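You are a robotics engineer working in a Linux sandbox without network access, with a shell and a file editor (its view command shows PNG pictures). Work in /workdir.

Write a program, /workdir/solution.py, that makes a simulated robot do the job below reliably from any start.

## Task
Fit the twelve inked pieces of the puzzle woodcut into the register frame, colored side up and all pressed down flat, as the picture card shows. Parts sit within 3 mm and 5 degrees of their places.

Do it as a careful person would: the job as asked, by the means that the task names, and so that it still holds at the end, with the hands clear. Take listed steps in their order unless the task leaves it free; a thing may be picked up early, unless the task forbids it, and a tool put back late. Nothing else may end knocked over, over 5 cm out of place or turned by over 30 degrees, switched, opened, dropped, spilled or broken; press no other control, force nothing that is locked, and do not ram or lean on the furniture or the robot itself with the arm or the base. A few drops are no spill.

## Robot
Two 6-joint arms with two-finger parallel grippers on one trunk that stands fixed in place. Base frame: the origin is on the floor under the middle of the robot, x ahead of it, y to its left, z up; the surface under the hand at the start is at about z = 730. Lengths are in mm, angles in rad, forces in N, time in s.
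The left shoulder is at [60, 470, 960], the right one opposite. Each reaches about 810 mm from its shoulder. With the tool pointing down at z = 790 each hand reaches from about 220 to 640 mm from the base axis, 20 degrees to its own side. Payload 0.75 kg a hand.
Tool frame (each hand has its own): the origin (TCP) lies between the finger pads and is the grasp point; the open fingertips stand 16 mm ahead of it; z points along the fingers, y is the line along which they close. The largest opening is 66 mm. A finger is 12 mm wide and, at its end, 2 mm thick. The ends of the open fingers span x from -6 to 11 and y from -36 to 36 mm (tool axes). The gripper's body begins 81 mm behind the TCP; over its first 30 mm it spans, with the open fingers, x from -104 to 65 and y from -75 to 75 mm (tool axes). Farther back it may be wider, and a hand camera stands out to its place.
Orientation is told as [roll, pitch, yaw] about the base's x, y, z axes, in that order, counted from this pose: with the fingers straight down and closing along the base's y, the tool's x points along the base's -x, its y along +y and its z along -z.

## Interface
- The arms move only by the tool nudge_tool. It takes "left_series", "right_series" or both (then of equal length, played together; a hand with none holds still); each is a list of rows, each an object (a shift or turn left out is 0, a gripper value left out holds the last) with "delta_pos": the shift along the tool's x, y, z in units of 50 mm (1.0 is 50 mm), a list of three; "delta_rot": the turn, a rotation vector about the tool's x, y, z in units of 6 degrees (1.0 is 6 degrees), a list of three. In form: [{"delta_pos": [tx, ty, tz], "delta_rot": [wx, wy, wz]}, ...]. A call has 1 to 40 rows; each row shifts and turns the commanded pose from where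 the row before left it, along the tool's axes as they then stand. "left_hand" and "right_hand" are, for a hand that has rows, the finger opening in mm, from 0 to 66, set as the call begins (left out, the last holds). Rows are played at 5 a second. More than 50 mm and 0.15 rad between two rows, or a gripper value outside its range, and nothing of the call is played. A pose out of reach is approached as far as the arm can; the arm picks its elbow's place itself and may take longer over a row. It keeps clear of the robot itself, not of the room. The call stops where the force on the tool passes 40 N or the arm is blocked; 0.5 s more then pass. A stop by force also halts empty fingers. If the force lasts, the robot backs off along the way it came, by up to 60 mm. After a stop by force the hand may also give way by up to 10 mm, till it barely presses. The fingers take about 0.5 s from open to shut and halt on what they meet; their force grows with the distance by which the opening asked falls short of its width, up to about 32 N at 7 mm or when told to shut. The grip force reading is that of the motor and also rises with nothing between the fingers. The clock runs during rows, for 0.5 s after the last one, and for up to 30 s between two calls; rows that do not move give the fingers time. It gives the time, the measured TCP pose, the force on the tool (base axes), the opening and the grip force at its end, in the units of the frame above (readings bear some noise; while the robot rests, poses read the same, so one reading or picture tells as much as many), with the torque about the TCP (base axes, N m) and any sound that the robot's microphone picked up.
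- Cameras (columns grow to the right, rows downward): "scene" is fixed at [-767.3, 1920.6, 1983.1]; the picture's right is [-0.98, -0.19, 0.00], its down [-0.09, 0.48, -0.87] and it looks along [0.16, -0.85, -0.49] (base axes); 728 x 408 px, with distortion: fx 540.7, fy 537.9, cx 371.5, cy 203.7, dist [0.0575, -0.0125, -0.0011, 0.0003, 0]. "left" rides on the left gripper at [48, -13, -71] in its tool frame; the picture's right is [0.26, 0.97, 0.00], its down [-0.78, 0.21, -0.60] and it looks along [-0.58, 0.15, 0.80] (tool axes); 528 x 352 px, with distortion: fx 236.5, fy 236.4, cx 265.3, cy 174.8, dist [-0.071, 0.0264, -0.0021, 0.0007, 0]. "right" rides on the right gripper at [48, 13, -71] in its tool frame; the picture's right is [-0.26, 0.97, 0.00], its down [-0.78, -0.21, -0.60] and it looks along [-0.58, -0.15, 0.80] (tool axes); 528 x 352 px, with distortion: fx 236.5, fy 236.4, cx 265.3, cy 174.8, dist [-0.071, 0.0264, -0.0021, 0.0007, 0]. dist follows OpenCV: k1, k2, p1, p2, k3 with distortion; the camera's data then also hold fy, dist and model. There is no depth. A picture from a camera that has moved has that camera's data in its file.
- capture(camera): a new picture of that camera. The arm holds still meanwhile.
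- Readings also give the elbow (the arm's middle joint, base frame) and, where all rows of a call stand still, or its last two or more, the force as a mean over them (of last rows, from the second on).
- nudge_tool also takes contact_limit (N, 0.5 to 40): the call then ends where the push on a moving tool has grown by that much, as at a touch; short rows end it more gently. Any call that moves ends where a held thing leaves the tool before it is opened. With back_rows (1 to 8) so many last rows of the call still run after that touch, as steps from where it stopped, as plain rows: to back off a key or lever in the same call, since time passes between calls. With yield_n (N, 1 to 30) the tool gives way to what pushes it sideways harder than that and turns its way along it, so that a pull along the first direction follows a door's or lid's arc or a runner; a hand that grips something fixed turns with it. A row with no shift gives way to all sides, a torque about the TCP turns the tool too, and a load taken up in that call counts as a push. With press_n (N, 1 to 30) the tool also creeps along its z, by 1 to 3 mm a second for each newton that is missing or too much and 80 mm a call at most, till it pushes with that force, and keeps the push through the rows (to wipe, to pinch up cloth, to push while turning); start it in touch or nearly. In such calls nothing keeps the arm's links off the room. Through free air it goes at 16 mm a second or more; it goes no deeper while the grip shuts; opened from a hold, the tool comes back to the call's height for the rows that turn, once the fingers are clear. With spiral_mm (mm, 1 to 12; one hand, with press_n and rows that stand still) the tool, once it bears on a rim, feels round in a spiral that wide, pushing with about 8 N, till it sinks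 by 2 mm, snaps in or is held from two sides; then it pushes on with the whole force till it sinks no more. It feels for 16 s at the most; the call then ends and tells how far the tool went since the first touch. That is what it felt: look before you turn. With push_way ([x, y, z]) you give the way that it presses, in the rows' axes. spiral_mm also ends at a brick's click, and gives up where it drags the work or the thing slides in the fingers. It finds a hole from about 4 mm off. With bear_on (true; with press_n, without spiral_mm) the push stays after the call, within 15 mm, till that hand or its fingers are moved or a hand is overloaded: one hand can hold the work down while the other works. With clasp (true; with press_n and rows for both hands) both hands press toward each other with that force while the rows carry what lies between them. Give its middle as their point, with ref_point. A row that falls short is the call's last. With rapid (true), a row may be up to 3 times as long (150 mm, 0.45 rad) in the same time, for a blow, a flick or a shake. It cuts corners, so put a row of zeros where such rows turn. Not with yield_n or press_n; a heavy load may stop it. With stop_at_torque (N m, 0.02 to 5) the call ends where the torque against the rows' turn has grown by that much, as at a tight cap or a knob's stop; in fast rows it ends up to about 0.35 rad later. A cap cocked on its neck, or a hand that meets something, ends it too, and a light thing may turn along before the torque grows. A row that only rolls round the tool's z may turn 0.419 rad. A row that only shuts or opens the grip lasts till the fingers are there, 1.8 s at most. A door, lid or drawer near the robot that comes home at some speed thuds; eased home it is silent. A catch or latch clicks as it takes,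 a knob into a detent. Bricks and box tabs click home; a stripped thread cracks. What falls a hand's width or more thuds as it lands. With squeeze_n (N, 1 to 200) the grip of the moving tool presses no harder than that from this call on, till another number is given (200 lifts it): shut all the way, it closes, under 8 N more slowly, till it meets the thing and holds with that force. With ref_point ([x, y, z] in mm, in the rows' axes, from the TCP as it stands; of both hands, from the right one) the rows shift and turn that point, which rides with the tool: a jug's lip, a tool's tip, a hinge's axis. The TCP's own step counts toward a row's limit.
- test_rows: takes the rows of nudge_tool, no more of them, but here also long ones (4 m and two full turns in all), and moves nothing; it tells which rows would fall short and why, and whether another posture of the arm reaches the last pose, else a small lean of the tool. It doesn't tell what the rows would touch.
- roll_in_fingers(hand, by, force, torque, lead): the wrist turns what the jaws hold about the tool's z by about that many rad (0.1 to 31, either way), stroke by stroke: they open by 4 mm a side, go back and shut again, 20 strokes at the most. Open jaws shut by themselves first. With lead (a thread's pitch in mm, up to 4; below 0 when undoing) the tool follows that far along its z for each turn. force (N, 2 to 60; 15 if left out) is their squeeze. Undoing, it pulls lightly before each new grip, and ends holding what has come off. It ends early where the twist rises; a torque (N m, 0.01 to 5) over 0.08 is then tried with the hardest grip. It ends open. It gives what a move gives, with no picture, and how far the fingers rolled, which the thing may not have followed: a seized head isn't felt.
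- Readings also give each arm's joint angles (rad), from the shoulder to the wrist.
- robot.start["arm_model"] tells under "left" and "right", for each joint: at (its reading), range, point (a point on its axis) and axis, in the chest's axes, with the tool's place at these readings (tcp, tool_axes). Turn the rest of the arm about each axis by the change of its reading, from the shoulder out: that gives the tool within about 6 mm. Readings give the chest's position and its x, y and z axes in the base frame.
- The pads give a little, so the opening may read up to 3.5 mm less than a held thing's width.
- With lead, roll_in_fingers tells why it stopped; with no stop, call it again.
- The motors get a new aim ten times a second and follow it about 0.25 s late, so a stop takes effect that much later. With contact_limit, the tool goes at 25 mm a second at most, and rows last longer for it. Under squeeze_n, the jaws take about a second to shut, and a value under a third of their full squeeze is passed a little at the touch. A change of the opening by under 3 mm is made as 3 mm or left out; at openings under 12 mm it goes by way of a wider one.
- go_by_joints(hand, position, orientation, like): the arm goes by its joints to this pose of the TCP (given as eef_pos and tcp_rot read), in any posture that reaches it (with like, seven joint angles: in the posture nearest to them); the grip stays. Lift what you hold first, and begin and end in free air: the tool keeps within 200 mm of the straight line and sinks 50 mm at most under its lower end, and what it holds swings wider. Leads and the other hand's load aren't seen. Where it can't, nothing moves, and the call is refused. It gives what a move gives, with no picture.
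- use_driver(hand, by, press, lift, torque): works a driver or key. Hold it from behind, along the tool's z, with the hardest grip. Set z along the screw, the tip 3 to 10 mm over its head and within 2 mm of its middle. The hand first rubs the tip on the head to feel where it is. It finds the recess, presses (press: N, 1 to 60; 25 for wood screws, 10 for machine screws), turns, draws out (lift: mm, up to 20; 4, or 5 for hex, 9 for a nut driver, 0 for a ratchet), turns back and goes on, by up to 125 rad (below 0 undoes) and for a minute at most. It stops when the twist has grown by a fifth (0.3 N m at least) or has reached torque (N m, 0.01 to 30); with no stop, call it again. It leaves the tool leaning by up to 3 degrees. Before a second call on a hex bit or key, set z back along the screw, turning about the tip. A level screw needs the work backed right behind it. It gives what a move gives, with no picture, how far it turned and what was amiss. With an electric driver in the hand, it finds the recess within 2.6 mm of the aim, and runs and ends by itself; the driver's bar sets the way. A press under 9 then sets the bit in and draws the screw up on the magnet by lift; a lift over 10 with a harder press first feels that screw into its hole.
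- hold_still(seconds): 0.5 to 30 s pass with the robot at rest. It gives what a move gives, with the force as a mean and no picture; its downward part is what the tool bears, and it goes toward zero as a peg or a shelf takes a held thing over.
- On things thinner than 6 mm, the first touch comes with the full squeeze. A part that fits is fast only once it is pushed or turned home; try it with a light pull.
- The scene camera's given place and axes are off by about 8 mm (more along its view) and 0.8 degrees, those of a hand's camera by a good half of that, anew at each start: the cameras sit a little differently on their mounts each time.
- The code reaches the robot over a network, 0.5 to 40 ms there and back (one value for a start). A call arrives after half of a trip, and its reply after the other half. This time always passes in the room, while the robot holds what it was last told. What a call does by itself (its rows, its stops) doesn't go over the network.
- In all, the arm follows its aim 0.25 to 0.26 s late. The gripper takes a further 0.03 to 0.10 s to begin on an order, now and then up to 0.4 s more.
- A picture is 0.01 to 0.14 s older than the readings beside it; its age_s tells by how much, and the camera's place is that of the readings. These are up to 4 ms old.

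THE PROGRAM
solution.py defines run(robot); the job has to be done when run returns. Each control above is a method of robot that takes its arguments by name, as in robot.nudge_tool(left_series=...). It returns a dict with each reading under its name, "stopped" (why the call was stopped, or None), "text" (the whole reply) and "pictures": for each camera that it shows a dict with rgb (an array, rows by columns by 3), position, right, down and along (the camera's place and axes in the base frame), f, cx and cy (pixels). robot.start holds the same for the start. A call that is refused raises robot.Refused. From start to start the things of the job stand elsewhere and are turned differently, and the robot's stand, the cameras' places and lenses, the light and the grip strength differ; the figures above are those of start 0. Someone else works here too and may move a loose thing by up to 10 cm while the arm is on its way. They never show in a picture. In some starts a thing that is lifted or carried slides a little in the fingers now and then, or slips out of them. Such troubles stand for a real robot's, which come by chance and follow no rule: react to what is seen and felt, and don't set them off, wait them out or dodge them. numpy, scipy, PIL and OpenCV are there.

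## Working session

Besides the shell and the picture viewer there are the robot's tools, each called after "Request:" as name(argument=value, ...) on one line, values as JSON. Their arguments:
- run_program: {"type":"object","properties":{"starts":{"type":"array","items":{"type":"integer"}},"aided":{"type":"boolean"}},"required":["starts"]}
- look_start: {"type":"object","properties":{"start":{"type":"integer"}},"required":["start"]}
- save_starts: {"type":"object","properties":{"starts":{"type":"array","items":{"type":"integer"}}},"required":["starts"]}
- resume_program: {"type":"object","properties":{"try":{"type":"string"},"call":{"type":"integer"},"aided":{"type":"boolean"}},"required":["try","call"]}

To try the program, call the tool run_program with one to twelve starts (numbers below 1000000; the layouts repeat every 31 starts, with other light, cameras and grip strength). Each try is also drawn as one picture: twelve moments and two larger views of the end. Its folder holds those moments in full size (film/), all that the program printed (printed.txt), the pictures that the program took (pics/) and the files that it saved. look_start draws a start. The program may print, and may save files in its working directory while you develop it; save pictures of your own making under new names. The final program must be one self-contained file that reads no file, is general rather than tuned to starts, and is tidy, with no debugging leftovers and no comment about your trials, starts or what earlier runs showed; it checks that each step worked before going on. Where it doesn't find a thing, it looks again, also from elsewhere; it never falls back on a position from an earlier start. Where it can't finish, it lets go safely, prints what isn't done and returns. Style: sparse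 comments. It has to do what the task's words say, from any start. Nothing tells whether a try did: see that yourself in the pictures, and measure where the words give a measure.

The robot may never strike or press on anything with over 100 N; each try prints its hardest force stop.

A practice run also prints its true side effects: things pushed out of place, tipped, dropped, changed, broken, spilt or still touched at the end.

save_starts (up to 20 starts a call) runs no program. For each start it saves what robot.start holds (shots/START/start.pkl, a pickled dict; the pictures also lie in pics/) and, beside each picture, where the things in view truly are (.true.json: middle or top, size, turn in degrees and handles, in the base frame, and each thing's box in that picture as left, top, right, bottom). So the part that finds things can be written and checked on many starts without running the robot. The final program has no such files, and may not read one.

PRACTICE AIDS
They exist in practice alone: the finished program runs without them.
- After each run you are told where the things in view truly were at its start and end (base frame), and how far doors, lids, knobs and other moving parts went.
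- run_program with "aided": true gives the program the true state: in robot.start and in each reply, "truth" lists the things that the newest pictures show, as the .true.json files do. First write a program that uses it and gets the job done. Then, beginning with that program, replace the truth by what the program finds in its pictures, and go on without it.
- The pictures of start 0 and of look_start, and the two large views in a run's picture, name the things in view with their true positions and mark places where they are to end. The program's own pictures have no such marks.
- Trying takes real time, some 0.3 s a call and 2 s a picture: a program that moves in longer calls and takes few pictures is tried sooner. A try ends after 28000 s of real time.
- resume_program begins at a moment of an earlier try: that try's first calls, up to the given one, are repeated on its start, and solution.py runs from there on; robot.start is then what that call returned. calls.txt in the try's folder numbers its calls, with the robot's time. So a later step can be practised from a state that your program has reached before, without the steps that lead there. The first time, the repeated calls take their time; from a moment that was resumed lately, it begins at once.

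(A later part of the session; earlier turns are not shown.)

Request:
run_program(starts=[0], aided=true)

```text
start 0: the program ran to its end; ended at 37 s after 45 calls; force stops 0; side effects: none; picture: runs/003_start0/film.png
truly, at the start (base frame, mm): grey woodcut piece middle [437.0, 214.0, 739.0], turned 118.0 degrees; blue woodcut piece middle [582.0, 196.0, 739.0], turned -131.0 degrees; teal woodcut piece middle [616.0, -275.0, 739.0], turned -171.0 degrees; green woodcut piece middle [499.0, -248.0, 739.0], turned 157.0 degrees; brown woodcut piece middle [263.0, -200.0, 739.0], turned -70.0 degrees; yellow woodcut piece middle [297.0, -51.0, 739.0], turned 87.0 degrees; white woodcut piece middle [350.0, -237.0, 739.0], turned 158.0 degrees; pink woodcut piece middle [480.0, -391.0, 739.0], turned 69.0 degrees; red woodcut piece middle [561.0, -55.0, 739.0], turned 72.0 degrees; black woodcut piece middle [384.0, -418.0, 739.0], turned -63.0 degrees; purple woodcut piece middle [389.0, 111.0, 739.0], turned 34.0 degrees; orange woodcut piece middle [537.0, 317.0, 739.0], turned 125.0 degrees; picture card middle [772.0, -104.0, 863.0], turned -89.0 degrees
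truly, at the end (base frame, mm): grey woodcut piece middle [437.0, 214.0, 739.0], turned 118.0 degrees; blue woodcut piece middle [582.0, 196.0, 739.0], turned -131.0 degrees; teal woodcut piece middle [616.0, -275.0, 739.0], turned -171.0 degrees; green woodcut piece middle [499.0, -248.0, 739.0], turned 157.0 degrees; brown woodcut piece middle [263.0, -200.0, 739.0], turned -70.0 degrees; yellow woodcut piece middle [297.0, -51.0, 739.0], turned 87.0 degrees; white woodcut piece middle [350.0, -237.0, 739.0], turned 158.0 degrees; pink woodcut piece middle [480.0, -391.0, 739.0], turned 69.0 degrees; red woodcut piece middle [561.0, -55.0, 739.0], turned 72.0 degrees; black woodcut piece middle [384.0, -418.0, 739.0], turned -63.0 degrees; purple woodcut piece middle [389.0, 111.0, 739.0], turned 34.0 degrees; orange woodcut piece middle [537.0, 317.0, 739.0], turned 125.0 degrees; scrap tray middle [350.0, 460.0, 745.0], turned -90.0 degrees; picture card middle [772.0, -104.0, 863.0], turned -89.0 degrees; knurled end nut middle [550.0, 560.0, 738.0], turned -90.0 degrees
rm is stretched; short by 328.0 mm and 0.0 rad; no clear posture reaches the last pose from here)', 'right hand would fall short': 'row 1 (row 1: the arm is stretched; short by 328.0 mm and 0.0 rad; no clear posture reaches the last pose from here)', 'truth': [{'name': 'grey woodcut piece', 'centre': [437.0, 214.0, 739.0], 'size': [55.0, 37.0, 18.0], 'yaw': 118.0, 'tilt': 0, 'foot_top_z': [730.0, 748.0]}, {'name': 'blue woodcut piece', 'centre': [582.0, 196.0, 739.0], 'size': [77.0, 23.0, 18.0], 'yaw': -131.0, 'tilt': 0, 'foot_top_z': [730.0, 748.0]}, {'name': 'teal woodcut piece', 'centre': [616.0, -275.0, 739.0], 'size': [55.0, 49.0, 18.0], 'yaw': -171.0, 'tilt': 0, 'foot_top_z': [730.0, 748.0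]}, {'name': 'green woodcut piece', 'centre': [499.0, -248.0, 739.0], 'size': [79.0, 51.0, 18.0], 'yaw': 157.0, 'tilt': 0, 'foot_top_z': [730.0, 748.0]}, {'name': 'brown woodcut piece', 'centre': [263.0, -200.0, 739.0], 'size': [69.0, 31.0, 18.0], 'yaw': -70.0, 'tilt': 0, 'foot_top_z': [730.0, 748.0]}, {'name': 'yellow woodcut piece', 'centre': [297.0, -51.0, 739.0], 'size': [53.0, 48.0, 18.0], 'yaw': 87.0, 'tilt': 0, 'foot_top_z': [730.0, 748.0]}, {'name': 'white woodcut piece', 'centre': [350.0, -237.0, 739.0], 'size': [41.0, 63.0, 18.0], 'yaw': 158.0, 'tilt': 0, 'foot_top_z': [730.0, 748.0]}, {'name': 'pink woodcut piece', 'centre': [480.0, -391.0, 739.0], 'size': [37.0, 59.0, 18.0], 'yaw': 69.0, 'tilt': 0, 'foot_top_z': [730.0, 748.0]}, {'name': 'red woodcut piece', 'centre': [561.0, -55.0, 739.0], 'size': [31.0, 55.0, 18.0], 'yaw': 72.0, 'tilt': 0, 'foot_top_z': [730.0, 748.0]}, {'name': 'black woodcut piece', 'centre': [384.0, -418.0, 739.0], 'size': [33.0, 68.0, 18.0], 'yaw': -63.0, 'tilt': 0, 'foot_top_z': [730.0, 748.0]}, {'name': 'purple woodcut piece', 'centre': [389.0, 111.0, 739.0], 'size': [73.0, 46.0, 18.0], 'yaw': 34.0, 'tilt': 0, 'foot_top_z': [730.0, 748.0]}, {'name': 'orange woodcut piece', 'centre': [537.0, 317.0, 739.0], 'size': [77.0, 53.0, 18.0], 'yaw': 125.0, 'tilt': 0, 'foot_top_z': [730.0, 748.0]}, {'name': 'scrap tray', 'centre': [350.0, 460.0, 745.0], 'size': [140.0, 120.0, 30.0], 'yaw': -90.0, 'tilt': 0, 'foot_top_z': [730.0, 760.0]}, {'name': 'picture card', 'centre': [772.0, -104.0, 863.0], 'size': [420.0, 193.0, 265.0], 'yaw': -89.0, 'tilt': 0, 'foot_top_z': [730.0, 995.0]}, {'name': 'knurled end nut', 'centre': [550.0, 560.0, 738.0], 'size': [26.0, 25.0, 17.0], 'yaw': -90.0, 'tilt': 0, 'foot_top_z': [730.0, 747.0]}], 'pictures': {}}
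```

```bash
cd /workdir; ls -R runs/003_start0 | head -80; cut -c1-900 runs/003_start0/printed.txt; head -20 runs/003_start0/calls.txt | cut -c1-300
```

```text
runs/003_start0:
calls.txt
film
film.png
log.pkl
pics
printed.txt
solution.py

runs/003_start0/film:
00_0s.png
01_5s.png
02_5s.png
03_11s.png
04_16s.png
05_21s.png
06_21s.png
07_26s.png
08_31s.png
09_36s.png
10_36s.png
11_37s.png

runs/003_start0/pics:
000_left.json
000_left.png
000_right.json
000_right.png
000_scene.json
000_scene.png
004_right.json
004_right.png
006_right.json
006_right.png
008_right.json
008_right.png
010_right.json
010_right.png
013_right.json
013_right.png
['Refused', 'start']
[{'name': 'grey woodcut piece', 'centre': [437.0, 214.0, 739.0], 'size': [55.0, 37.0, 18.0], 'yaw': 118.0, 'tilt': 0, 'foot_top_z': [730.0, 748.0]}, {'name': 'blue woodcut piece', 'centre': [582.0, 196.0, 739.0], 'size': [77.0, 23.0, 18.0], 'yaw': -131.0, 'tilt': 0, 'foot_top_z': [730.0, 748.0]}, {'name': 'teal woodcut piece', 'centre': [616.0, -275.0, 739.0], 'size': [55.0, 49.0, 18.0], 'yaw': -171.0, 'tilt': 0, 'foot_top_z': [730.0, 748.0]}, {'name': 'green woodcut piece', 'centre': [499.0, -248.0, 739.0], 'size': [79.0, 51.0, 18.0], 'yaw': 157.0, 'tilt': 0, 'foot_top_z': [730.0, 748.0]}, {'name': 'brown woodcut piece', 'centre': [263.0, -200.0, 739.0], 'size': [69.0, 31.0, 18.0], 'yaw': -70.0, 'tilt': 0, 'foot_top_z': [730.0, 748.0]}, {'name': 'yellow woodcut piece', 'centre': [297.0, -51.0, 739.0], 'size': [53.0, 48.0, 18.0], 'yaw': 87.0, 'tilt': 0, 'foot_top_z': [730.0, 748.0]}, {'n
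go left [330, 300, 1000] [0, 0, 0] -> [328.9, 300.2, 997.6] [-0.007, 0.01, 0.0] 2.6 None [] 2.66
clock: 2.6
left_eef_pos: [328.9, 300.2, 997.6]
left_tcp_rot: [-0.007, 0.01, 0.0]
left_ft_force: [2.8, -3.3, 0.3]
left_mean force: [3.85, -1.99, 0.93]
left_ft_torque: [0.11, 0.1, -0.01]
left_grip_width: 65.9
left_grip_force: 0.0
left_joint angles: [0.557, -0.108, 0.0, 1.904, 0.012, 1.351, 0.552]
left_elbow: [83.0, 456.0, 1265.1]
right_eef_pos: [468.3, -353.7, 992.0]
right_tcp_rot: [-0.005, 0.02, 0.002]
right_ft_force: [-3.4, -0.2, -1.2]
right_mean force: [-2.84, -1.23, -1.65]
right_ft_torque: [0.06, -0.11, 0.02]
right_grip_width: 65.9
right_grip_force: 0.1
right_joint angles: [0.278, 0.25, 0.0, 1.47, 0.0, 1.443, 0.274]
right_elbow: [187.0, -434.0, 1236.2]
left joints allow a turn about the tool's z of: [3.491, -2.443]
chest position: [0.1, -0.1, 960.1]
chest axes: [[1.0, 0.0, 0.0], [0.0, 1.0, 0.0], [0.0, 0.0, 1.0]]
dict_keys(['stopped', 'text', 'clock', 'left_eef_pos', 'left_tcp_rot', 'left_ft_force', 'left_mean force', 'left_ft_torque', 'left_grip_width', 'left_grip_force', 'left_joint angles', 'left_elbow', 'right_eef_pos', 'right_tcp_rot', 'right_ft_force', 'right_mean force', 'right_ft_torque', 'right_grip_width', 'right_grip_force', 'right_joint angles', 'right_elbow', "left joints allow a turn about the tool's z of", 'chest position', 'chest axes', 'truth', 'pictures'])
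go right [400, -60, 900] [0, 0.5, 0] -> [403.6, -67.6, 902.2] [-0.009, 0.475, -0.004] 5.1 None [] 2.9
cap ['stopped', 'text', 'taken', 'truth', 'pictures'] 0.87
taken
[{'name': 'grey woodcut piece', 'centre': [437.0, 214.0, 739.0], 'size': [55.0, 37.0, 18.0], 'yaw': 118.0, 'tilt': 0, 'foot_top_z': [730.0, 748.0]}, {'name': 'blue woodcut piece', 'centre': [582.0, 196.0, 739.0], 'size': [77.0, 23.0, 18.0], 'yaw': -131.0, 'tilt': 0, 'foot_top_z': [730.0, 748.0]}, {'name': 'teal woodcut piece', 'centre': [616.0, -275.0, 739.0], 'size': [55.0, 49.0, 18.0], 'yaw': -171.0, 'tilt': 0, 'foot_top_z': [730.0, 748.0]}, {'name': 'green woodcut piece', 'centre': [499.0, -248.0, 739.0], 'size': [79.0, 51.0, 18.0], 'yaw': 157.0, 'tilt': 0, 'foot_top_z': [730.0, 748.0]}, {'name': 'brown woodcut piece', 'centre': [263.0, -200.0, 739.0], 'size': [69.0, 31.0, 18.0], 'yaw': -70.0, 'tilt': 0, 'foot_top_z': [730.0, 748.0]}, {'name': 'yellow woodcut piece', 'centre': [297.0, -51.0, 739.0], 'size': [53.0, 48.0, 18.0], 'yaw': 87.0, 'tilt': 0, 'foot_top_z': [730.0, 748.0]}, {'n
go right [440, -60, 830] [0, 0.5, 0] -> [404.8, -67.8, 896.9] [-0.011, 0.478, -0.005] 5.9 None [] 0.78
cap ['stopped', 'text', 'taken', 'truth', 'pictures'] 0.42
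go right [420, -60, 790] [0, 0.0, 0] -> [418.3, -62.4, 776.4] [-0.014, 0.022, 0.004] 7.8 None [] 1.55
cap ['stopped', 'text', 'taken', 'truth', 'pictures'] 0.48
go right [560, -100, 900] [0, -0.4, 0] -> [555.7, -102.7, 894.9] [-0.002, -0.385, -0.007] 9.8 None [] 2.13
cap ['stopped', 'text', 'taken', 'truth', 'pictures'] 0.48
go right [630, -100, 890] [0, -0.4, 0] -> [604.3, -100.7, 912.9] [0.018, -0.424, -0.012] 10.8 None [] 1.14
cap ['stopped', 'text', 'taken', 'truth', 'pictures'] 0.68
go right [450, -200, 900] [0, 0, 0] -> [450.4, -198.2, 890.9] [-0.002, 0.007, 0.005] 12.9 None [] 2.13
[449.6, -198.8, 890.5] [-0.002, 0.009, 0.005] [6.7, 4.3, -1.1] 13.6 0.75
[448.0, -199.8, 890.3] [-0.003, 0.01, 0.006] [5.7, 4.8, -0.5] 14.4 0.82
[447.7, -200.2, 891.1] [-0.003, 0.01, 0.006] [6.2, 4.7, -1.0] 15.1 0.89
[446.8, -200.6, 890.8] [-0.003, 0.01, 0.006] [6.5, 5.1, -2.0] 15.8 0.77
[445.8, -200.6, 891.0] [-0.003, 0.01, 0.006] [6.8, 3.9, 0.1] 16.6 0.99
[444.7, -200.7, 891.2] [-0.003, 0.01, 0.006] [7.3, 3.6, -0.8] 17.3 0.69
[443.7, -200.8, 891.3] [-0.003, 0.01, 0.006] [6.6, 3.8, -1.8] 18.0 0.76
[442.6, -201.0, 891.4] [-0.003, 0.01, 0.006] [5.9, 4.2, -1.0] 18.8 0.51
[442.0, -200.0, 891.3] [-0.003, 0.01, 0.006] [6.3, 3.6, 0.1] 19.5 0.75
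[441.0, -200.3, 891.4] [-0.003, 0.01, 0.004] [6.4, 4.5, -0.6] 20.3 0.56
[441.0, -200.3, 891.3] [-0.003, 0.01, 0.004] [3.4, 3.6, -0.4] 21.0
[441.0, -200.3, 891.3] [-0.003, 0.01, 0.004] [2.1, 1.3, -2.1] 21.7
[441.0, -200.3, 891.4] [-0.003, 0.01, 0.004] [1.2, 0.6, -2.3] 22.5
[441.0, -200.3, 891.4] [-0.003, 0.01, 0.006] [-0.1, -0.8, -1.9] 23.2
[441.7, -199.9, 892.1] [-0.002, 0.009, 0.006] [-1.6, -1.2, -1.7] 23.9
[442.7, -200.1, 893.3] [-0.002, 0.009, 0.006] [-2.6, -1.1, -2.0] 24.7
[443.9, -199.3, 895.4] [0.002, 0.005, 0.005] [-3.2, -2.3, -0.7] 25.4
[444.5, -199.3, 895.9] [0.002, 0.003, 0.005] [-3.3, -2.0, -1.5] 26.1
[445.7, -199.3, 897.1] [0.003, 0.002, 0.007] [-4.3, -2.2, -0.7] 26.9
[446.8, -199.3, 898.2] [0.005, 0.0, 0.005] [-4.3, -2.5, -0.3] 27.6
[447.0, -199.1, 898.5] [0.005, -0.002, 0.005] [-4.6, -3.6, -0.5] 28.4
[447.9, -198.5, 900.1] [0.007, -0.003, 0.005] [-5.2, -3.5, -0.9] 29.1
[448.7, -198.0, 899.6] [0.007, -0.003, 0.005] [-5.7, -3.5, -0.1] 29.8
[449.3, -197.7, 900.6] [0.007, -0.005, 0.005] [-5.8, -2.9, -1.2] 30.6
[449.4, -196.1, 900.3] [0.007, -0.005, 0.005] [-5.8, -4.5, -0.3] 31.3
[449.0, -195.6, 900.4] [0.007, -0.005, 0.005] [-4.2, -3.5, -0.2] 32.0
[449.3, -195.3, 900.4] [0.007, -0.005, 0.005] [-4.2, -4.1, -1.0] 32.8
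[449.4, -195.3, 900.4] [0.007, -0.005, 0.005] [-2.5, -0.5, -1.1] 33.5
[449.4, -195.3, 900.4] [0.007, -0.005, 0.005] [-1.1, -1.5, -0.2] 34.3
[449.4, -195.4, 900.4] [0.007, -0.005, 0.005] [-0.5, 0.7, 0.7] 35.0
[450.0, -196.5, 900.6] [0.007, -0.005, 0.005] [0.9, 0.8, 0.5] 35.7
[450.3, -197.1, 900.3] [0.007, -0.005, 0.005] [3.4, 2.3, 0.5] 36.5
{'stopped': None, 'text': 'right hand would fall short: row 1 (row 1: the arm is stretched; short by 328.0 mm and 0.0 rad; no clear posture reaches the last pose from here)', 'right hand would fall short': 'row 1 (row 1: the arm is stretched; short by 328.0 mm and 0.0 rad; no clear posture reaches the last pose from here)', 'truth': [{'name': 'grey woodcut piece', 'centre': [437.0, 214.0, 739.0], 'size': [55.0, 37.0, 18.0], 'yaw': 118.0, 'tilt': 0, 'foot_top_z': [730.0, 748.0]}, {'name': 'blue woodcut piece', 'centre': [582.0, 196.0, 739.0], 'size': [77.0, 23.0, 18.0], 'yaw': -131.0, 'tilt': 0, 'foot_top_z': [730.0, 748.0]}, {'name': 'teal woodcut piece', 'centre': [616.0, -275.0, 739.0], 'size': [55.0, 49.0, 18.0], 'yaw': -171.0, 'tilt': 0, 'foot_top_z': [730.0, 748.0]}, {'name': 'green woodcut piece', 'centre': [499.0, -248.0, 739.0], 'size': [79.0, 51.0, 18.0], 'yaw': 157.0, 'tilt': 0
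1 2.6 s nudge_tool
2 5.1 s nudge_tool
3 5.2 s capture
4 5.9 s nudge_tool
5 5.9 s capture
6 7.8 s nudge_tool
7 7.8 s capture
8 9.8 s nudge_tool
9 9.8 s capture
10 10.8 s nudge_tool
11 10.8 s capture
12 12.9 s nudge_tool
13 13.6 s nudge_tool
14 14.4 s nudge_tool
15 15.1 s nudge_tool
16 15.8 s nudge_tool
17 16.6 s nudge_tool
18 17.3 s nudge_tool
19 18.0 s nudge_tool
20 18.8 s nudge_tool
```

View /workdir/runs/003_start0/film.png

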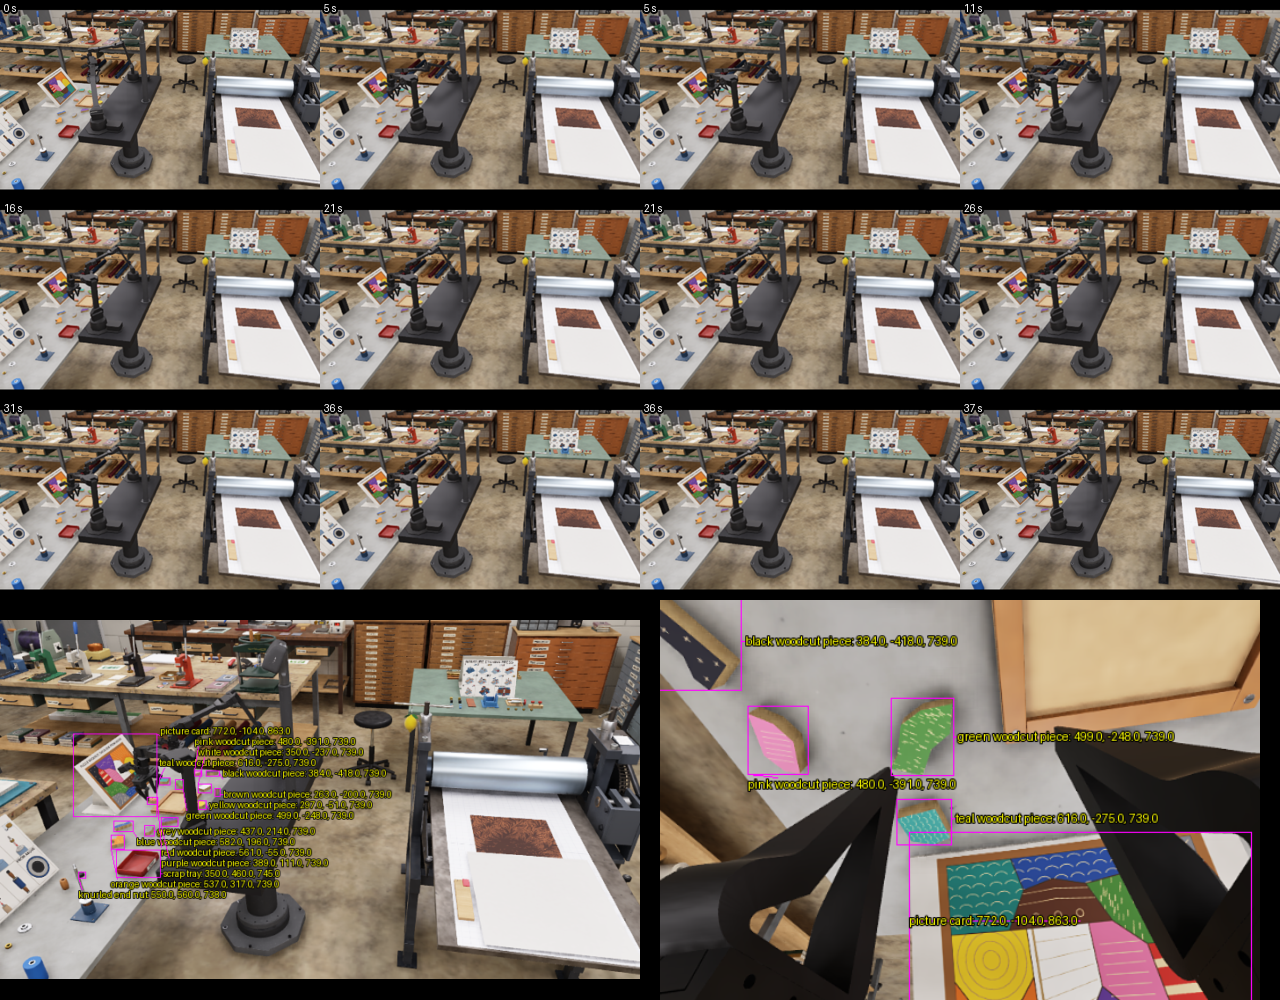

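```bash
cd /workdir; python3 -c "
import cv2,numpy as np
f=lambda n:cv2.resize(cv2.imread(f'runs/003_start0/pics/{n}_right.png'),None,fx=1.5,fy=1.5,interpolation=cv2.INTER_CUBIC)
cv2.imwrite('/tmp/m.png',np.vstack([np.hstack([f('004'),f('008')]),np.hstack([f('010'),f('013')])]))
import pickle
L=pickle.load(open('runs/003_start0/log.pkl','rb'))
print(L[3]['text']);print(L[9]['text'])
"; ls runs/003_start0/film -la; python3 -c "
from PIL import Image; print(Image.open('/workdir/runs/003_start0/film/11_37s.png').size)"
```

```text
clock: 5.9
left_eef_pos: [328.8, 300.2, 997.6]
left_tcp_rot: [-0.007, 0.01, 0.0]
left_ft_force: [3.2, -2.5, 1.1]
left_ft_torque: [0.08, 0.07, -0.01]
left_grip_width: 65.9
left_grip_force: 0.1
left_joint angles: [0.557, -0.108, 0.0, 1.906, 0.012, 1.351, 0.552]
left_elbow: [83.0, 456.0, 1265.1]
right_eef_pos: [404.8, -67.8, 896.9]
right_tcp_rot: [-0.011, 0.478, -0.005]
right_ft_force: [-3.5, -2.2, 0.5]
right_ft_torque: [0.02, -0.09, -0.05]
right_grip_width: 65.9
right_grip_force: 0.0
right_joint angles: [0.747, 1.164, 0.0, 0.239, 0.36, 2.08, 0.871]
right_elbow: [280.0, -267.2, 1023.9]
right hand out of reach, approached as far as the arm can: row 1 (row 1: joint 2 at its end (1 is at the shoulder); short by 22.0 mm and 0.0 rad)
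right joints allow a turn about the tool's z of: [2.094, -3.84]
chest position: [0.1, -0.1, 960.1]
chest axes: [[1.0, 0.0, 0.0], [0.0, 1.0, 0.0], [0.0, 0.0, 1.0]]
clock: 10.8
left_eef_pos: [328.8, 300.2, 997.6]
left_tcp_rot: [-0.007, 0.01, 0.0]
left_ft_force: [4.2, -2.6, 1.2]
left_ft_torque: [0.06, 0.1, -0.04]
left_grip_width: 65.9
left_grip_force: 0.0
left_joint angles: [0.555, -0.108, 0.0, 1.906, 0.012, 1.351, 0.552]
left_elbow: [83.0, 456.0, 1265.1]
right_eef_pos: [604.3, -100.7, 912.9]
right_tcp_rot: [0.018, -0.424, -0.012]
right_ft_force: [-3.7, -3.4, -0.6]
right_ft_torque: [0.03, -0.11, 0.02]
right_grip_width: 65.9
right_grip_force: 0.1
right_joint angles: [0.67, 1.115, 0.0, 0.265, -0.251, 1.419, 0.674]
right_elbow: [292.0, -286.0, 1038.1]
right hand out of reach, approached as far as the arm can: row 2 (row 2: the arm is stretched; short by 30.0 mm and 0.0 rad)
right joints allow a turn about the tool's z of: [2.269, -3.665]
chest position: [0.1, -0.1, 960.1]
chest axes: [[1.0, 0.0, 0.0], [0.0, 1.0, 0.0], [0.0, 0.0, 1.0]]
total 3832
drwxr-xr-x 2 agent agent   4096 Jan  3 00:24 .
drwxr-xr-x 4 agent agent   4096 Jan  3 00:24 ..
-rw-r--r-- 1 agent agent 336998 Jan  1  1970 00_0s.png
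-rw-r--r-- 1 agent agent 322563 Jan  1  1970 01_5s.png
-rw-r--r-- 1 agent agent 322563 Jan  1  1970 02_5s.png
-rw-r--r-- 1 agent agent 322524 Jan  1  1970 03_11s.png
-rw-r--r-- 1 agent agent 323249 Jan  1  1970 04_16s.png
-rw-r--r-- 1 agent agent 323311 Jan  1  1970 05_21s.png
-rw-r--r-- 1 agent agent 323311 Jan  1  1970 06_21s.png
-rw-r--r-- 1 agent agent 323467 Jan  1  1970 07_26s.png
-rw-r--r-- 1 agent agent 323352 Jan  1  1970 08_31s.png
-rw-r--r-- 1 agent agent 323348 Jan  1  1970 09_36s.png
-rw-r--r-- 1 agent agent 323348 Jan  1  1970 10_36s.png
-rw-r--r-- 1 agent agent 337328 Jan  1  1970 11_37s.png
(640, 400)
```

View /tmp/m.png

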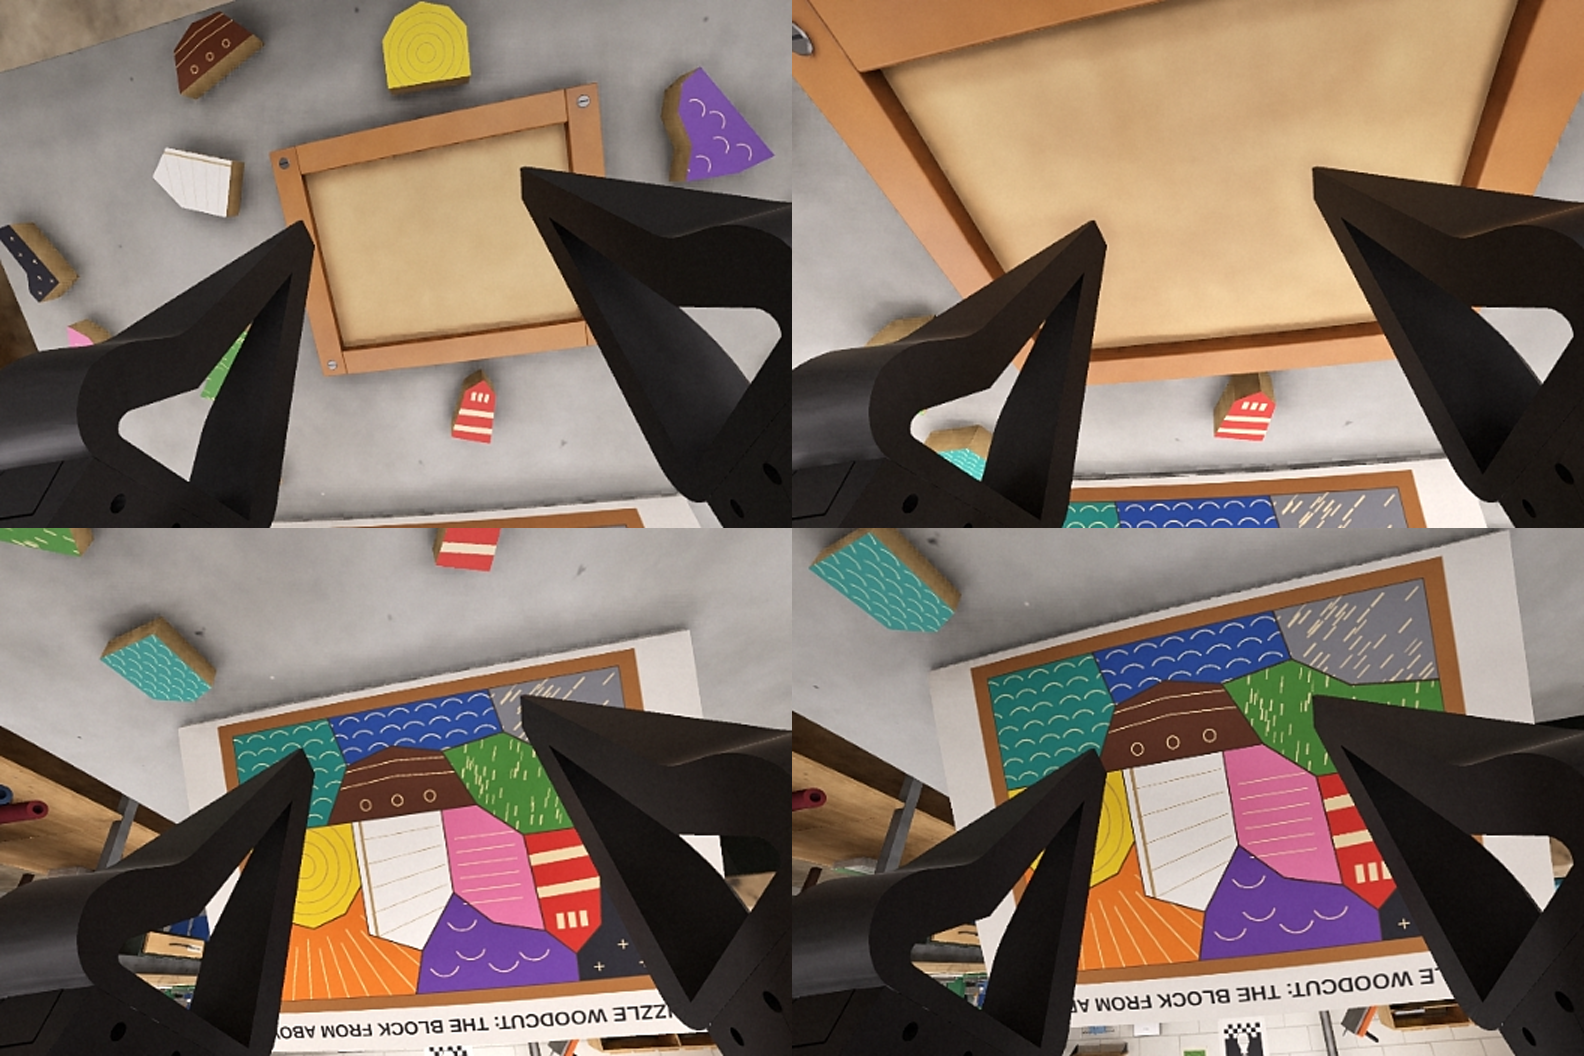

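```bash
cd /workdir; cat > dev/kin.py <<'E'
import numpy as np, time, pickle
from scipy.spatial.transform import Rotation as Rot
R0=np.diag([-1.,1,-1])
def rmat(rpy): return Rot.from_euler('xyz',rpy).as_matrix()@R0
def rpy(R): return Rot.from_matrix(R@R0).as_euler('xyz')
def Rx(a): c,s=np.cos(a),np.sin(a); return np.array([[1,0,0],[0,c,-s],[0,s,c]])
def Ry(a): c,s=np.cos(a),np.sin(a); return np.array([[c,0,s],[0,1,0],[-s,0,c]])
def Rz(a): c,s=np.cos(a),np.sin(a); return np.array([[c,-s,0],[s,c,0],[0,0,1]])
def T(R=np.eye(3),p=(0,0,0)):
    M=np.eye(4);M[:3,:3]=R;M[:3,3]=p;return M
def inv(M): return T(M[:3,:3].T,-M[:3,:3].T@M[:3,3])
SH={'left':np.array([60,470,960.]),'right':np.array([60,-470,960.])}
SG={'left':np.array([-1,1,1,-1,1,-1.]),'right':np.ones(6)}
LO=np.array([-3.054,-1.815,0.035,-3.054,-1.8326,-3.054]);HI=np.array([3.054,1.2217,3.1067,3.054,2.199,3.054])
def fk(h,q):
    q=np.asarray(q)*SG[h]
    R=Rz(q[0])@Ry(q[1]); p=SH[h]+R@[60,0,300]
    R=R@Ry(q[2]); p=p+R@[0,0,300]
    R=R@Rz(q[3])@Ry(q[4])@Rz(q[5])
    return T(R,p+R@[0,0,199.8])
def ik(h,M):
    w=M[:3,3]-M[:3,2]*199.8-SH[h]
    q1=np.arctan2(w[1],w[0]); r=np.hypot(w[0],w[1]); d=np.linalg.norm(w); a=np.hypot(60,300); b=300
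    c=(d*d-a*a-b*b)/(2*a*b)
    if abs(c)>1: return None
    e=np.arccos(c); o=np.arctan2(60,300)
    q2=np.arctan2(r,w[2])-np.arctan2(b*np.sin(e),a+b*np.cos(e))-o; q3=e+o
    W=(Rz(q1)@Ry(q2+q3)).T@M[:3,:3]
    q=np.array([q1,q2,q3,np.arctan2(W[1,2],W[0,2]),np.arccos(np.clip(W[2,2],-1,1)),np.arctan2(W[2,1],-W[2,0])])
    return q*SG[h]
def ok(q,m=0.03): return q is not None and np.all(q>LO+m) and np.all(q<HI-m)
def joints(s,h): return np.delete(np.array(s[h+'_joint angles']),2)
def pose(s,h): return T(rmat(s[h+'_tcp_rot']),s[h+'_eef_pos'])
def row(A,B):
    D=inv(A)@B
    return {'delta_pos':[float(x) for x in D[:3,3]/50],'delta_rot':[float(x) for x in Rot.from_matrix(D[:3,:3]).as_rotvec()/np.radians(6)]}
def line(A,B,step=40,ang=0.13):
    rv=Rot.from_matrix(A[:3,:3].T@B[:3,:3]).as_rotvec()
    n=int(max(1,np.ceil(np.linalg.norm(B[:3,3]-A[:3,3])/step),np.ceil(np.linalg.norm(rv)/ang)))
    return [T(A[:3,:3]@Rot.from_rotvec(rv*i/n).as_matrix(),A[:3,3]+(B[:3,3]-A[:3,3])*i/n) for i in range(1,n+1)]
def jline(h,qa,qb,step=40,ang=0.13):
    for n in range(1,200):
        P=[fk(h,qa+(qb-qa)*i/n) for i in range(n+1)]
        if all(np.linalg.norm(a[:3,3]-b[:3,3])<step and Rot.from_matrix(a[:3,:3].T@b[:3,:3]).magnitude()<ang for a,b in zip(P,P[1:])): return P[1:]
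class Bot:
    def __init__(b,robot):
        b.r=robot; b.s=robot.start; b.cmd={h:pose(b.s,h) for h in SH}; b.log=[]
    def play(b,h,P,tail=0,**k):
        rows=[];A=b.cmd[h]
        for B in P: rows.append(row(A,B));A=B
        rows+=[{'delta_pos':[0,0,0]}]*tail
        for i in range(0,len(rows),40):
            b.s=b.r.nudge_tool(**{h+'_series':rows[i:i+40]},**k)
        b.cmd[h]=A
        b.s.pop('truth',None)
        b.log.append(dict(kind='move',h=h,cmd=A,s=b.s))
        if b.s['stopped'] or 'reach' in b.s['text']: print('!!',b.s['stopped'],[l for l in b.s['text'].split('\n') if 'reach' in l])
    def go(b,h,M,**k): b.play(h,line(b.cmd[h],M),**k)
    def jgo(b,h,M,**k): b.play(h,jline(h,ik(h,b.cmd[h]),ik(h,M)),**k)
    def cap(b,h,tag=''):
        r=b.r.capture(camera=h)
        b.log.append(dict(kind='pic',h=h,cmd=b.cmd.get(h),s=b.s,pic=r['pictures'][h],truth=r.get('truth'),tag=tag))
        return r['pictures'][h]
    def save(b): pickle.dump(b.log,open('log.pkl','wb'))
CAMT={'left':np.array([48,-13,-71.]),'right':np.array([48,13,-71.])}
E
python3 - <<'E'
import sys; sys.path.insert(0,'dev')
from kin import *
for s in range(4):
    d=pickle.load(open(f'shots/{s}/start.pkl','rb'))
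    for h in SH:
        q=np.delete(np.array(d['arm_model'][h]['at']),2)
        M=fk(h,q); print(np.round(M[:3,3]-d['arm_model'][h]['tcp']-[0,0,960],2), np.round(rpy(M[:3,:3]),4),d[h+'_tcp_rot'],np.round(ik(h,M)-q,5).max(), np.round(ik(h,pose(d,h))-joints(d,h),4))
        p=d['pictures'][h]; C=T(np.c_[p['right'],p['down'],p['along']],p['position'])
        print(np.round((inv(pose(d,h))@C)[:3].ravel(),4))
E
```

```text
[ 0.12 -0.31 -0.37] [ 0.0156  0.0083 -0.0054] [0.016, 0.007, -0.006] 0.0 [ 0.     -0.0013  0.0006 -0.0007  0.0008 -0.0013]
[ 2.57200e-01 -7.75900e-01 -5.76200e-01  4.72180e+01  9.66300e-01
  2.06500e-01  1.53500e-01 -1.24417e+01 -1.00000e-04 -5.96300e-01
  8.02700e-01 -7.12794e+01]
[ 0.29  0.15 -0.2 ] [-0.004   0.0175  0.0018] [-0.003, 0.018, 0.002] 0.0 [-0.0018 -0.0015  0.0004  0.002   0.0008 -0.0001]
[-2.56700e-01 -7.74900e-01 -5.77600e-01  4.80849e+01  9.66500e-01
 -2.05600e-01 -1.53700e-01  1.05771e+01  4.00000e-04 -5.97700e-01
  8.01800e-01 -7.21783e+01]
[ 0.34  0.11 -0.04] [-0.0071  0.0299  0.0012] [-0.007, 0.03, 0.002] 0.0 [-0.0011 -0.0011  0.0016 -0.0003 -0.0003  0.    ]
[ 2.55900e-01 -7.75600e-01 -5.76900e-01  4.70976e+01  9.66600e-01
  2.04500e-01  1.53900e-01 -1.30119e+01 -1.40000e-03 -5.97300e-01
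  8.02100e-01 -7.16302e+01]
[0.33 0.16 0.04] [-0.0056  0.013   0.002 ] [-0.005, 0.012, 0.002] 0.0 [ 0.     -0.0014  0.0021  0.0003 -0.0011 -0.0001]
[-2.57000e-01 -7.76200e-01 -5.75800e-01  4.86472e+01  9.66400e-01
 -2.06600e-01 -1.52700e-01  1.05348e+01 -4.00000e-04 -5.95600e-01
  8.03200e-01 -7.21750e+01]
[ 0.24 -0.27 -0.2 ] [ 0.0131  0.0108 -0.005 ] [0.012, 0.011, -0.004] 0.0 [ 0.0007 -0.0005  0.0012  0.0011  0.0001 -0.0005]
[ 2.55700e-01 -7.74400e-01 -5.78800e-01  4.75294e+01  9.66800e-01
  2.03900e-01  1.54300e-01 -1.25356e+01 -1.50000e-03 -5.99100e-01
  8.00700e-01 -7.10370e+01]
[ 0.25  0.31 -0.1 ] [-0.0093  0.0116 -0.0015] [-0.009, 0.01, -0.002] 0.0 [ 0.0004 -0.0016  0.0027 -0.0003 -0.0011  0.0004]
[-2.56100e-01 -7.75300e-01 -5.77400e-01  4.82465e+01  9.66600e-01
 -2.05700e-01 -1.52500e-01  1.07554e+01 -5.00000e-04 -5.97300e-01
  8.02100e-01 -7.22209e+01]
[ 0.12 -0.33 -0.24] [ 0.0147  0.0077 -0.0058] [0.016, 0.007, -0.005] 0.0 [ 0.0001 -0.001   0.0008 -0.0016  0.0012  0.0018]
[ 2.56200e-01 -7.74900e-01 -5.77800e-01  4.73306e+01  9.66600e-01
  2.06000e-01  1.52300e-01 -1.25955e+01  1.10000e-03 -5.97500e-01
  8.01900e-01 -7.12811e+01]
[ 0.32  0.12 -0.22] [-0.0083  0.0155  0.0049] [-0.009, 0.014, 0.003] -0.0 [ 0.0003 -0.0013  0.0034 -0.0011 -0.0014  0.0029]
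[-2.54800e-01 -7.75900e-01 -5.77100e-01  4.78800e+01  9.67000e-01
 -2.05200e-01 -1.51300e-01  1.04919e+01 -1.10000e-03 -5.96600e-01
  8.02500e-01 -7.21341e+01]
```

```bash
cd /workdir; cat > dev/survey.py <<'E'
def look(h,target,dist,az,lean,spin):
    """tool pose whose camera axis hits target; lean toward azimuth az, camera side turned by spin"""
    R=Rz(az)@Ry(-lean)@Rz(spin)@R0
    al=np.array([-0.577,0.153 if h=='left' else -0.153,0.802])
    up=np.array([0.776,-0.206 if h=='left' else 0.206,0.597])
    d=al+0.25*up; d/=np.linalg.norm(d)
    return T(R,np.array(target)-R@(CAMT[h]+d*dist))
def run(robot):
    b=Bot(robot); rng=np.random.default_rng(0)
    tr={t['name'].split()[0]:np.array(t['centre']) for t in robot.start['truth']}
    home={'left':T(R0,[300,420,980]),'right':T(R0,[300,-420,980])}
    b.jgo('left',home['left'])
    F=np.array([430,-60,740.])
    def safe(h,M):
        q=ik(h,M)
        if not ok(q,0.06) or abs(q[5])>2.8: return False
        pts=np.array([[0,0,16],[0,36,16],[0,-36,16]]+[[x,y,-81] for x in(-104,65) for y in(-75,75)])@M[:3,:3].T+M[:3,3]
        return pts[:,2].min()>780 and np.all(pts[:,0]<650+0.6*(pts[:,2]-730))
    def views(h,target,n,d0,d1,tag):
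        Ms=[]
        for k in range(4000):
            az=np.arctan2(*(target-SH[h])[1::-1])
            M=look(h,target+np.r_[rng.normal(0,10,2),0],rng.uniform(d0,d1),az+rng.normal(0,0.4),rng.uniform(-0.5,0.5),rng.uniform(-np.pi,np.pi))
            if safe(h,M): Ms.append(M)
            if len(Ms)==n: break
        Ms.sort(key=lambda M:ik(h,M)[5]*(1 if ik(h,b.cmd[h])[5]<0 else -1))
        for M in Ms:
            qa,qb=ik(h,b.cmd[h]),ik(h,M)
            P=jline(h,qa,qb)
            if not all(safe(h,x) for x in P[2:-2]): continue
            b.play(h,P,tail=1); b.cap(h,tag)
            print(tag,h,np.round(b.s[h+'_eef_pos']-M[:3,3],1),np.round(joints(b.s,h)-qb,3),b.s['clock'])
    views('right',F,24,150,280,'frame')
    for n in ['yellow','brown','white','black','pink','green','teal','red']:
        views('right',tr[n]+[0,0,9],3,125,160,n)
    for p,pi in [([560,-160,920],-0.55),([590,-220,900],-0.6),([540,-60,930],-0.6),([520,-100,960],-0.4)]:
        for yaw in (0,0.4):
            M=T(rmat([0,pi,yaw]),p)
            if ok(ik('right',M)): b.jgo('right',M,tail=1); b.cap('right','card')
    b.jgo('right',T(R0,[350,-200,950])); b.jgo('right',home['right'])
    b.jgo('left',T(R0,[350,150,900]))
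    views('left',F,16,150,280,'frame')
    for n in ['purple','grey','blue','orange']:
        views('left',tr[n]+[0,0,9],3,125,160,n)
    b.jgo('left',home['left'])
    for w in (66,50,35,20,0):
        b.play('left',[],tail=3,left_hand=w); b.cap('left','finger')
        b.play('right',[],tail=3,right_hand=w); b.cap('right','finger')
    b.save()
E
cat dev/kin.py dev/survey.py > solution.py
```

```text
(no output)
```

Request:
run_program(starts=[0], aided=true)

```text
start 0: the program ran to its end; ended at 210 s after 187 calls; force stops 0; side effects: none; picture: runs/004_start0/film.png
truly, at the start (base frame, mm): grey woodcut piece middle [437.0, 214.0, 739.0], turned 118.0 degrees; blue woodcut piece middle [582.0, 196.0, 739.0], turned -131.0 degrees; teal woodcut piece middle [616.0, -275.0, 739.0], turned -171.0 degrees; green woodcut piece middle [499.0, -248.0, 739.0], turned 157.0 degrees; brown woodcut piece middle [263.0, -200.0, 739.0], turned -70.0 degrees; yellow woodcut piece middle [297.0, -51.0, 739.0], turned 87.0 degrees; white woodcut piece middle [350.0, -237.0, 739.0], turned 158.0 degrees; pink woodcut piece middle [480.0, -391.0, 739.0], turned 69.0 degrees; red woodcut piece middle [561.0, -55.0, 739.0], turned 72.0 degrees; black woodcut piece middle [384.0, -418.0, 739.0], turned -63.0 degrees; purple woodcut piece middle [389.0, 111.0, 739.0], turned 34.0 degrees; orange woodcut piece middle [537.0, 317.0, 739.0], turned 125.0 degrees; picture card middle [772.0, -104.0, 863.0], turned -89.0 degrees
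truly, at the end (base frame, mm): grey woodcut piece middle [437.0, 214.0, 739.0], turned 118.0 degrees; blue woodcut piece middle [582.0, 196.0, 739.0], turned -131.0 degrees; teal woodcut piece middle [616.0, -275.0, 739.0], turned -171.0 degrees; green woodcut piece middle [499.0, -248.0, 739.0], turned 157.0 degrees; brown woodcut piece middle [263.0, -200.0, 739.0], turned -70.0 degrees; white woodcut piece middle [350.0, -237.0, 739.0], turned 158.0 degrees; red woodcut piece middle [561.0, -55.0, 739.0], turned 72.0 degrees; black woodcut piece middle [384.0, -418.0, 739.0], turned -63.0 degrees; purple woodcut piece middle [389.0, 111.0, 739.0], turned 34.0 degrees; orange woodcut piece middle [537.0, 317.0, 739.0], turned 125.0 degrees; scrap tray middle [350.0, 460.0, 745.0], turned -90.0 degrees; knurled end nut middle [550.0, 560.0, 738.0], turned -90.0 degrees; roller spindle middle [380.0, 750.0, 846.0], turned -90.0 degrees; roller handle middle [560.0, 640.0, 752.0], turned -90.0 degrees
.7 0.6 2.2] [ 0.003  0.003 -0.012 -0.009  0.006  0.001] 107.8
teal right [ 2.4 -0.  -0.1] [ 0.     0.011 -0.022 -0.004  0.012  0.001] 109.1
red right [-0.3  1.4 -0.3] [ 0.004  0.014 -0.026 -0.008  0.015  0.005] 111.1
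red right [ -1.4  -1.7 -17.4] [ 0.001  0.039 -0.02  -0.01   0.005 -0.006] 112.7
red right [-0.   1.  -0.8] [ 0.003  0.018 -0.034 -0.003  0.02  -0.01 ] 113.9
frame left [-0.9  0.5  2.7] [ 0.001 -0.008  0.006  0.004 -0.002 -0.005] 137.2
frame left [ -0.3   2.5 -14.8] [-0.004  0.029 -0.011  0.004  0.009 -0.003] 138.4
frame left [ -0.6   1.2 -11.9] [-0.002  0.026 -0.01   0.005  0.003 -0.004] 141.3
frame left [  0.3   1.2 -11.8] [-0.001  0.022 -0.001  0.    -0.004  0.001] 142.9
frame left [-0.5  0.5  2.4] [-0.002 -0.013  0.019  0.009 -0.012  0.002] 144.5
frame left [ -1.2   1.1 -10.1] [-0.     0.021 -0.005  0.005  0.003  0.004] 146.1
frame left [1.1 1.8 2.8] [-0.004 -0.011  0.011  0.005 -0.008  0.003] 147.3
frame left [ -0.1   1.8 -10.5] [-0.001  0.023 -0.006 -0.002  0.005  0.008] 148.4
frame left [-0.2  2.7  3.3] [-0.003 -0.009  0.006  0.001  0.01  -0.001] 149.4
frame left [-0.   1.3  2.7] [-0.003 -0.009  0.01   0.004 -0.002  0.003] 150.6
frame left [-1.8  0.1 -9.3] [ 0.002  0.02  -0.005  0.     0.002  0.007] 151.9
frame left [-1.7  0.5  2.6] [ 0.001 -0.012  0.016  0.005 -0.009 -0.002] 153.3
frame left [-3.1 -0.2 -9.6] [ 0.001  0.019 -0.     0.01   0.    -0.003] 154.5
frame left [-0.9  1.7  2.7] [-0.002 -0.014  0.016  0.005 -0.008  0.007] 156.3
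frame left [1.6 1.7 2.7] [-0.004 -0.013  0.02   0.    -0.01  -0.001] 157.9
frame left [ -1.9   2.2 -14.1] [-0.001  0.021  0.004  0.006 -0.005  0.004] 159.6
purple left [-2.4 -0.2 -9.5] [ 0.002  0.02   0.     0.007 -0.007 -0.005] 162.0
purple left [-1.  -0.2  2.1] [ 0.001 -0.009  0.011  0.003 -0.007 -0.005] 163.4
purple left [-1.4  1.  -6.4] [-0.003  0.015 -0.005  0.009  0.002 -0.01 ] 168.2
grey left [-1.3 -0.9  1.2] [-0.003 -0.012  0.016  0.017 -0.014  0.   ] 169.6
grey left [-2.2 -1.2 -6. ] [-0.001  0.017 -0.006  0.022  0.003 -0.019] 173.6
grey left [-2.  -1.1  1.3] [-0.002 -0.006  0.008  0.013 -0.004 -0.003] 178.8
blue left [-3.5 -1.3  0.1] [-0.    -0.002  0.007  0.013  0.003 -0.006] 182.3
blue left [ -4.5  -1.3 -12.8] [-0.     0.026 -0.003  0.025 -0.    -0.018] 185.2
blue left [-5.2 -1.5 -4.5] [ 0.002  0.005  0.008  0.024  0.003 -0.013] 188.4
orange left [ -6.8  -0.9 -14.3] [-0.003  0.026  0.008  0.025 -0.002 -0.019] 191.4
orange left [ -3.3  -1.6 -11.1] [-0.003  0.026 -0.005  0.025 -0.002 -0.01 ] 192.8
```

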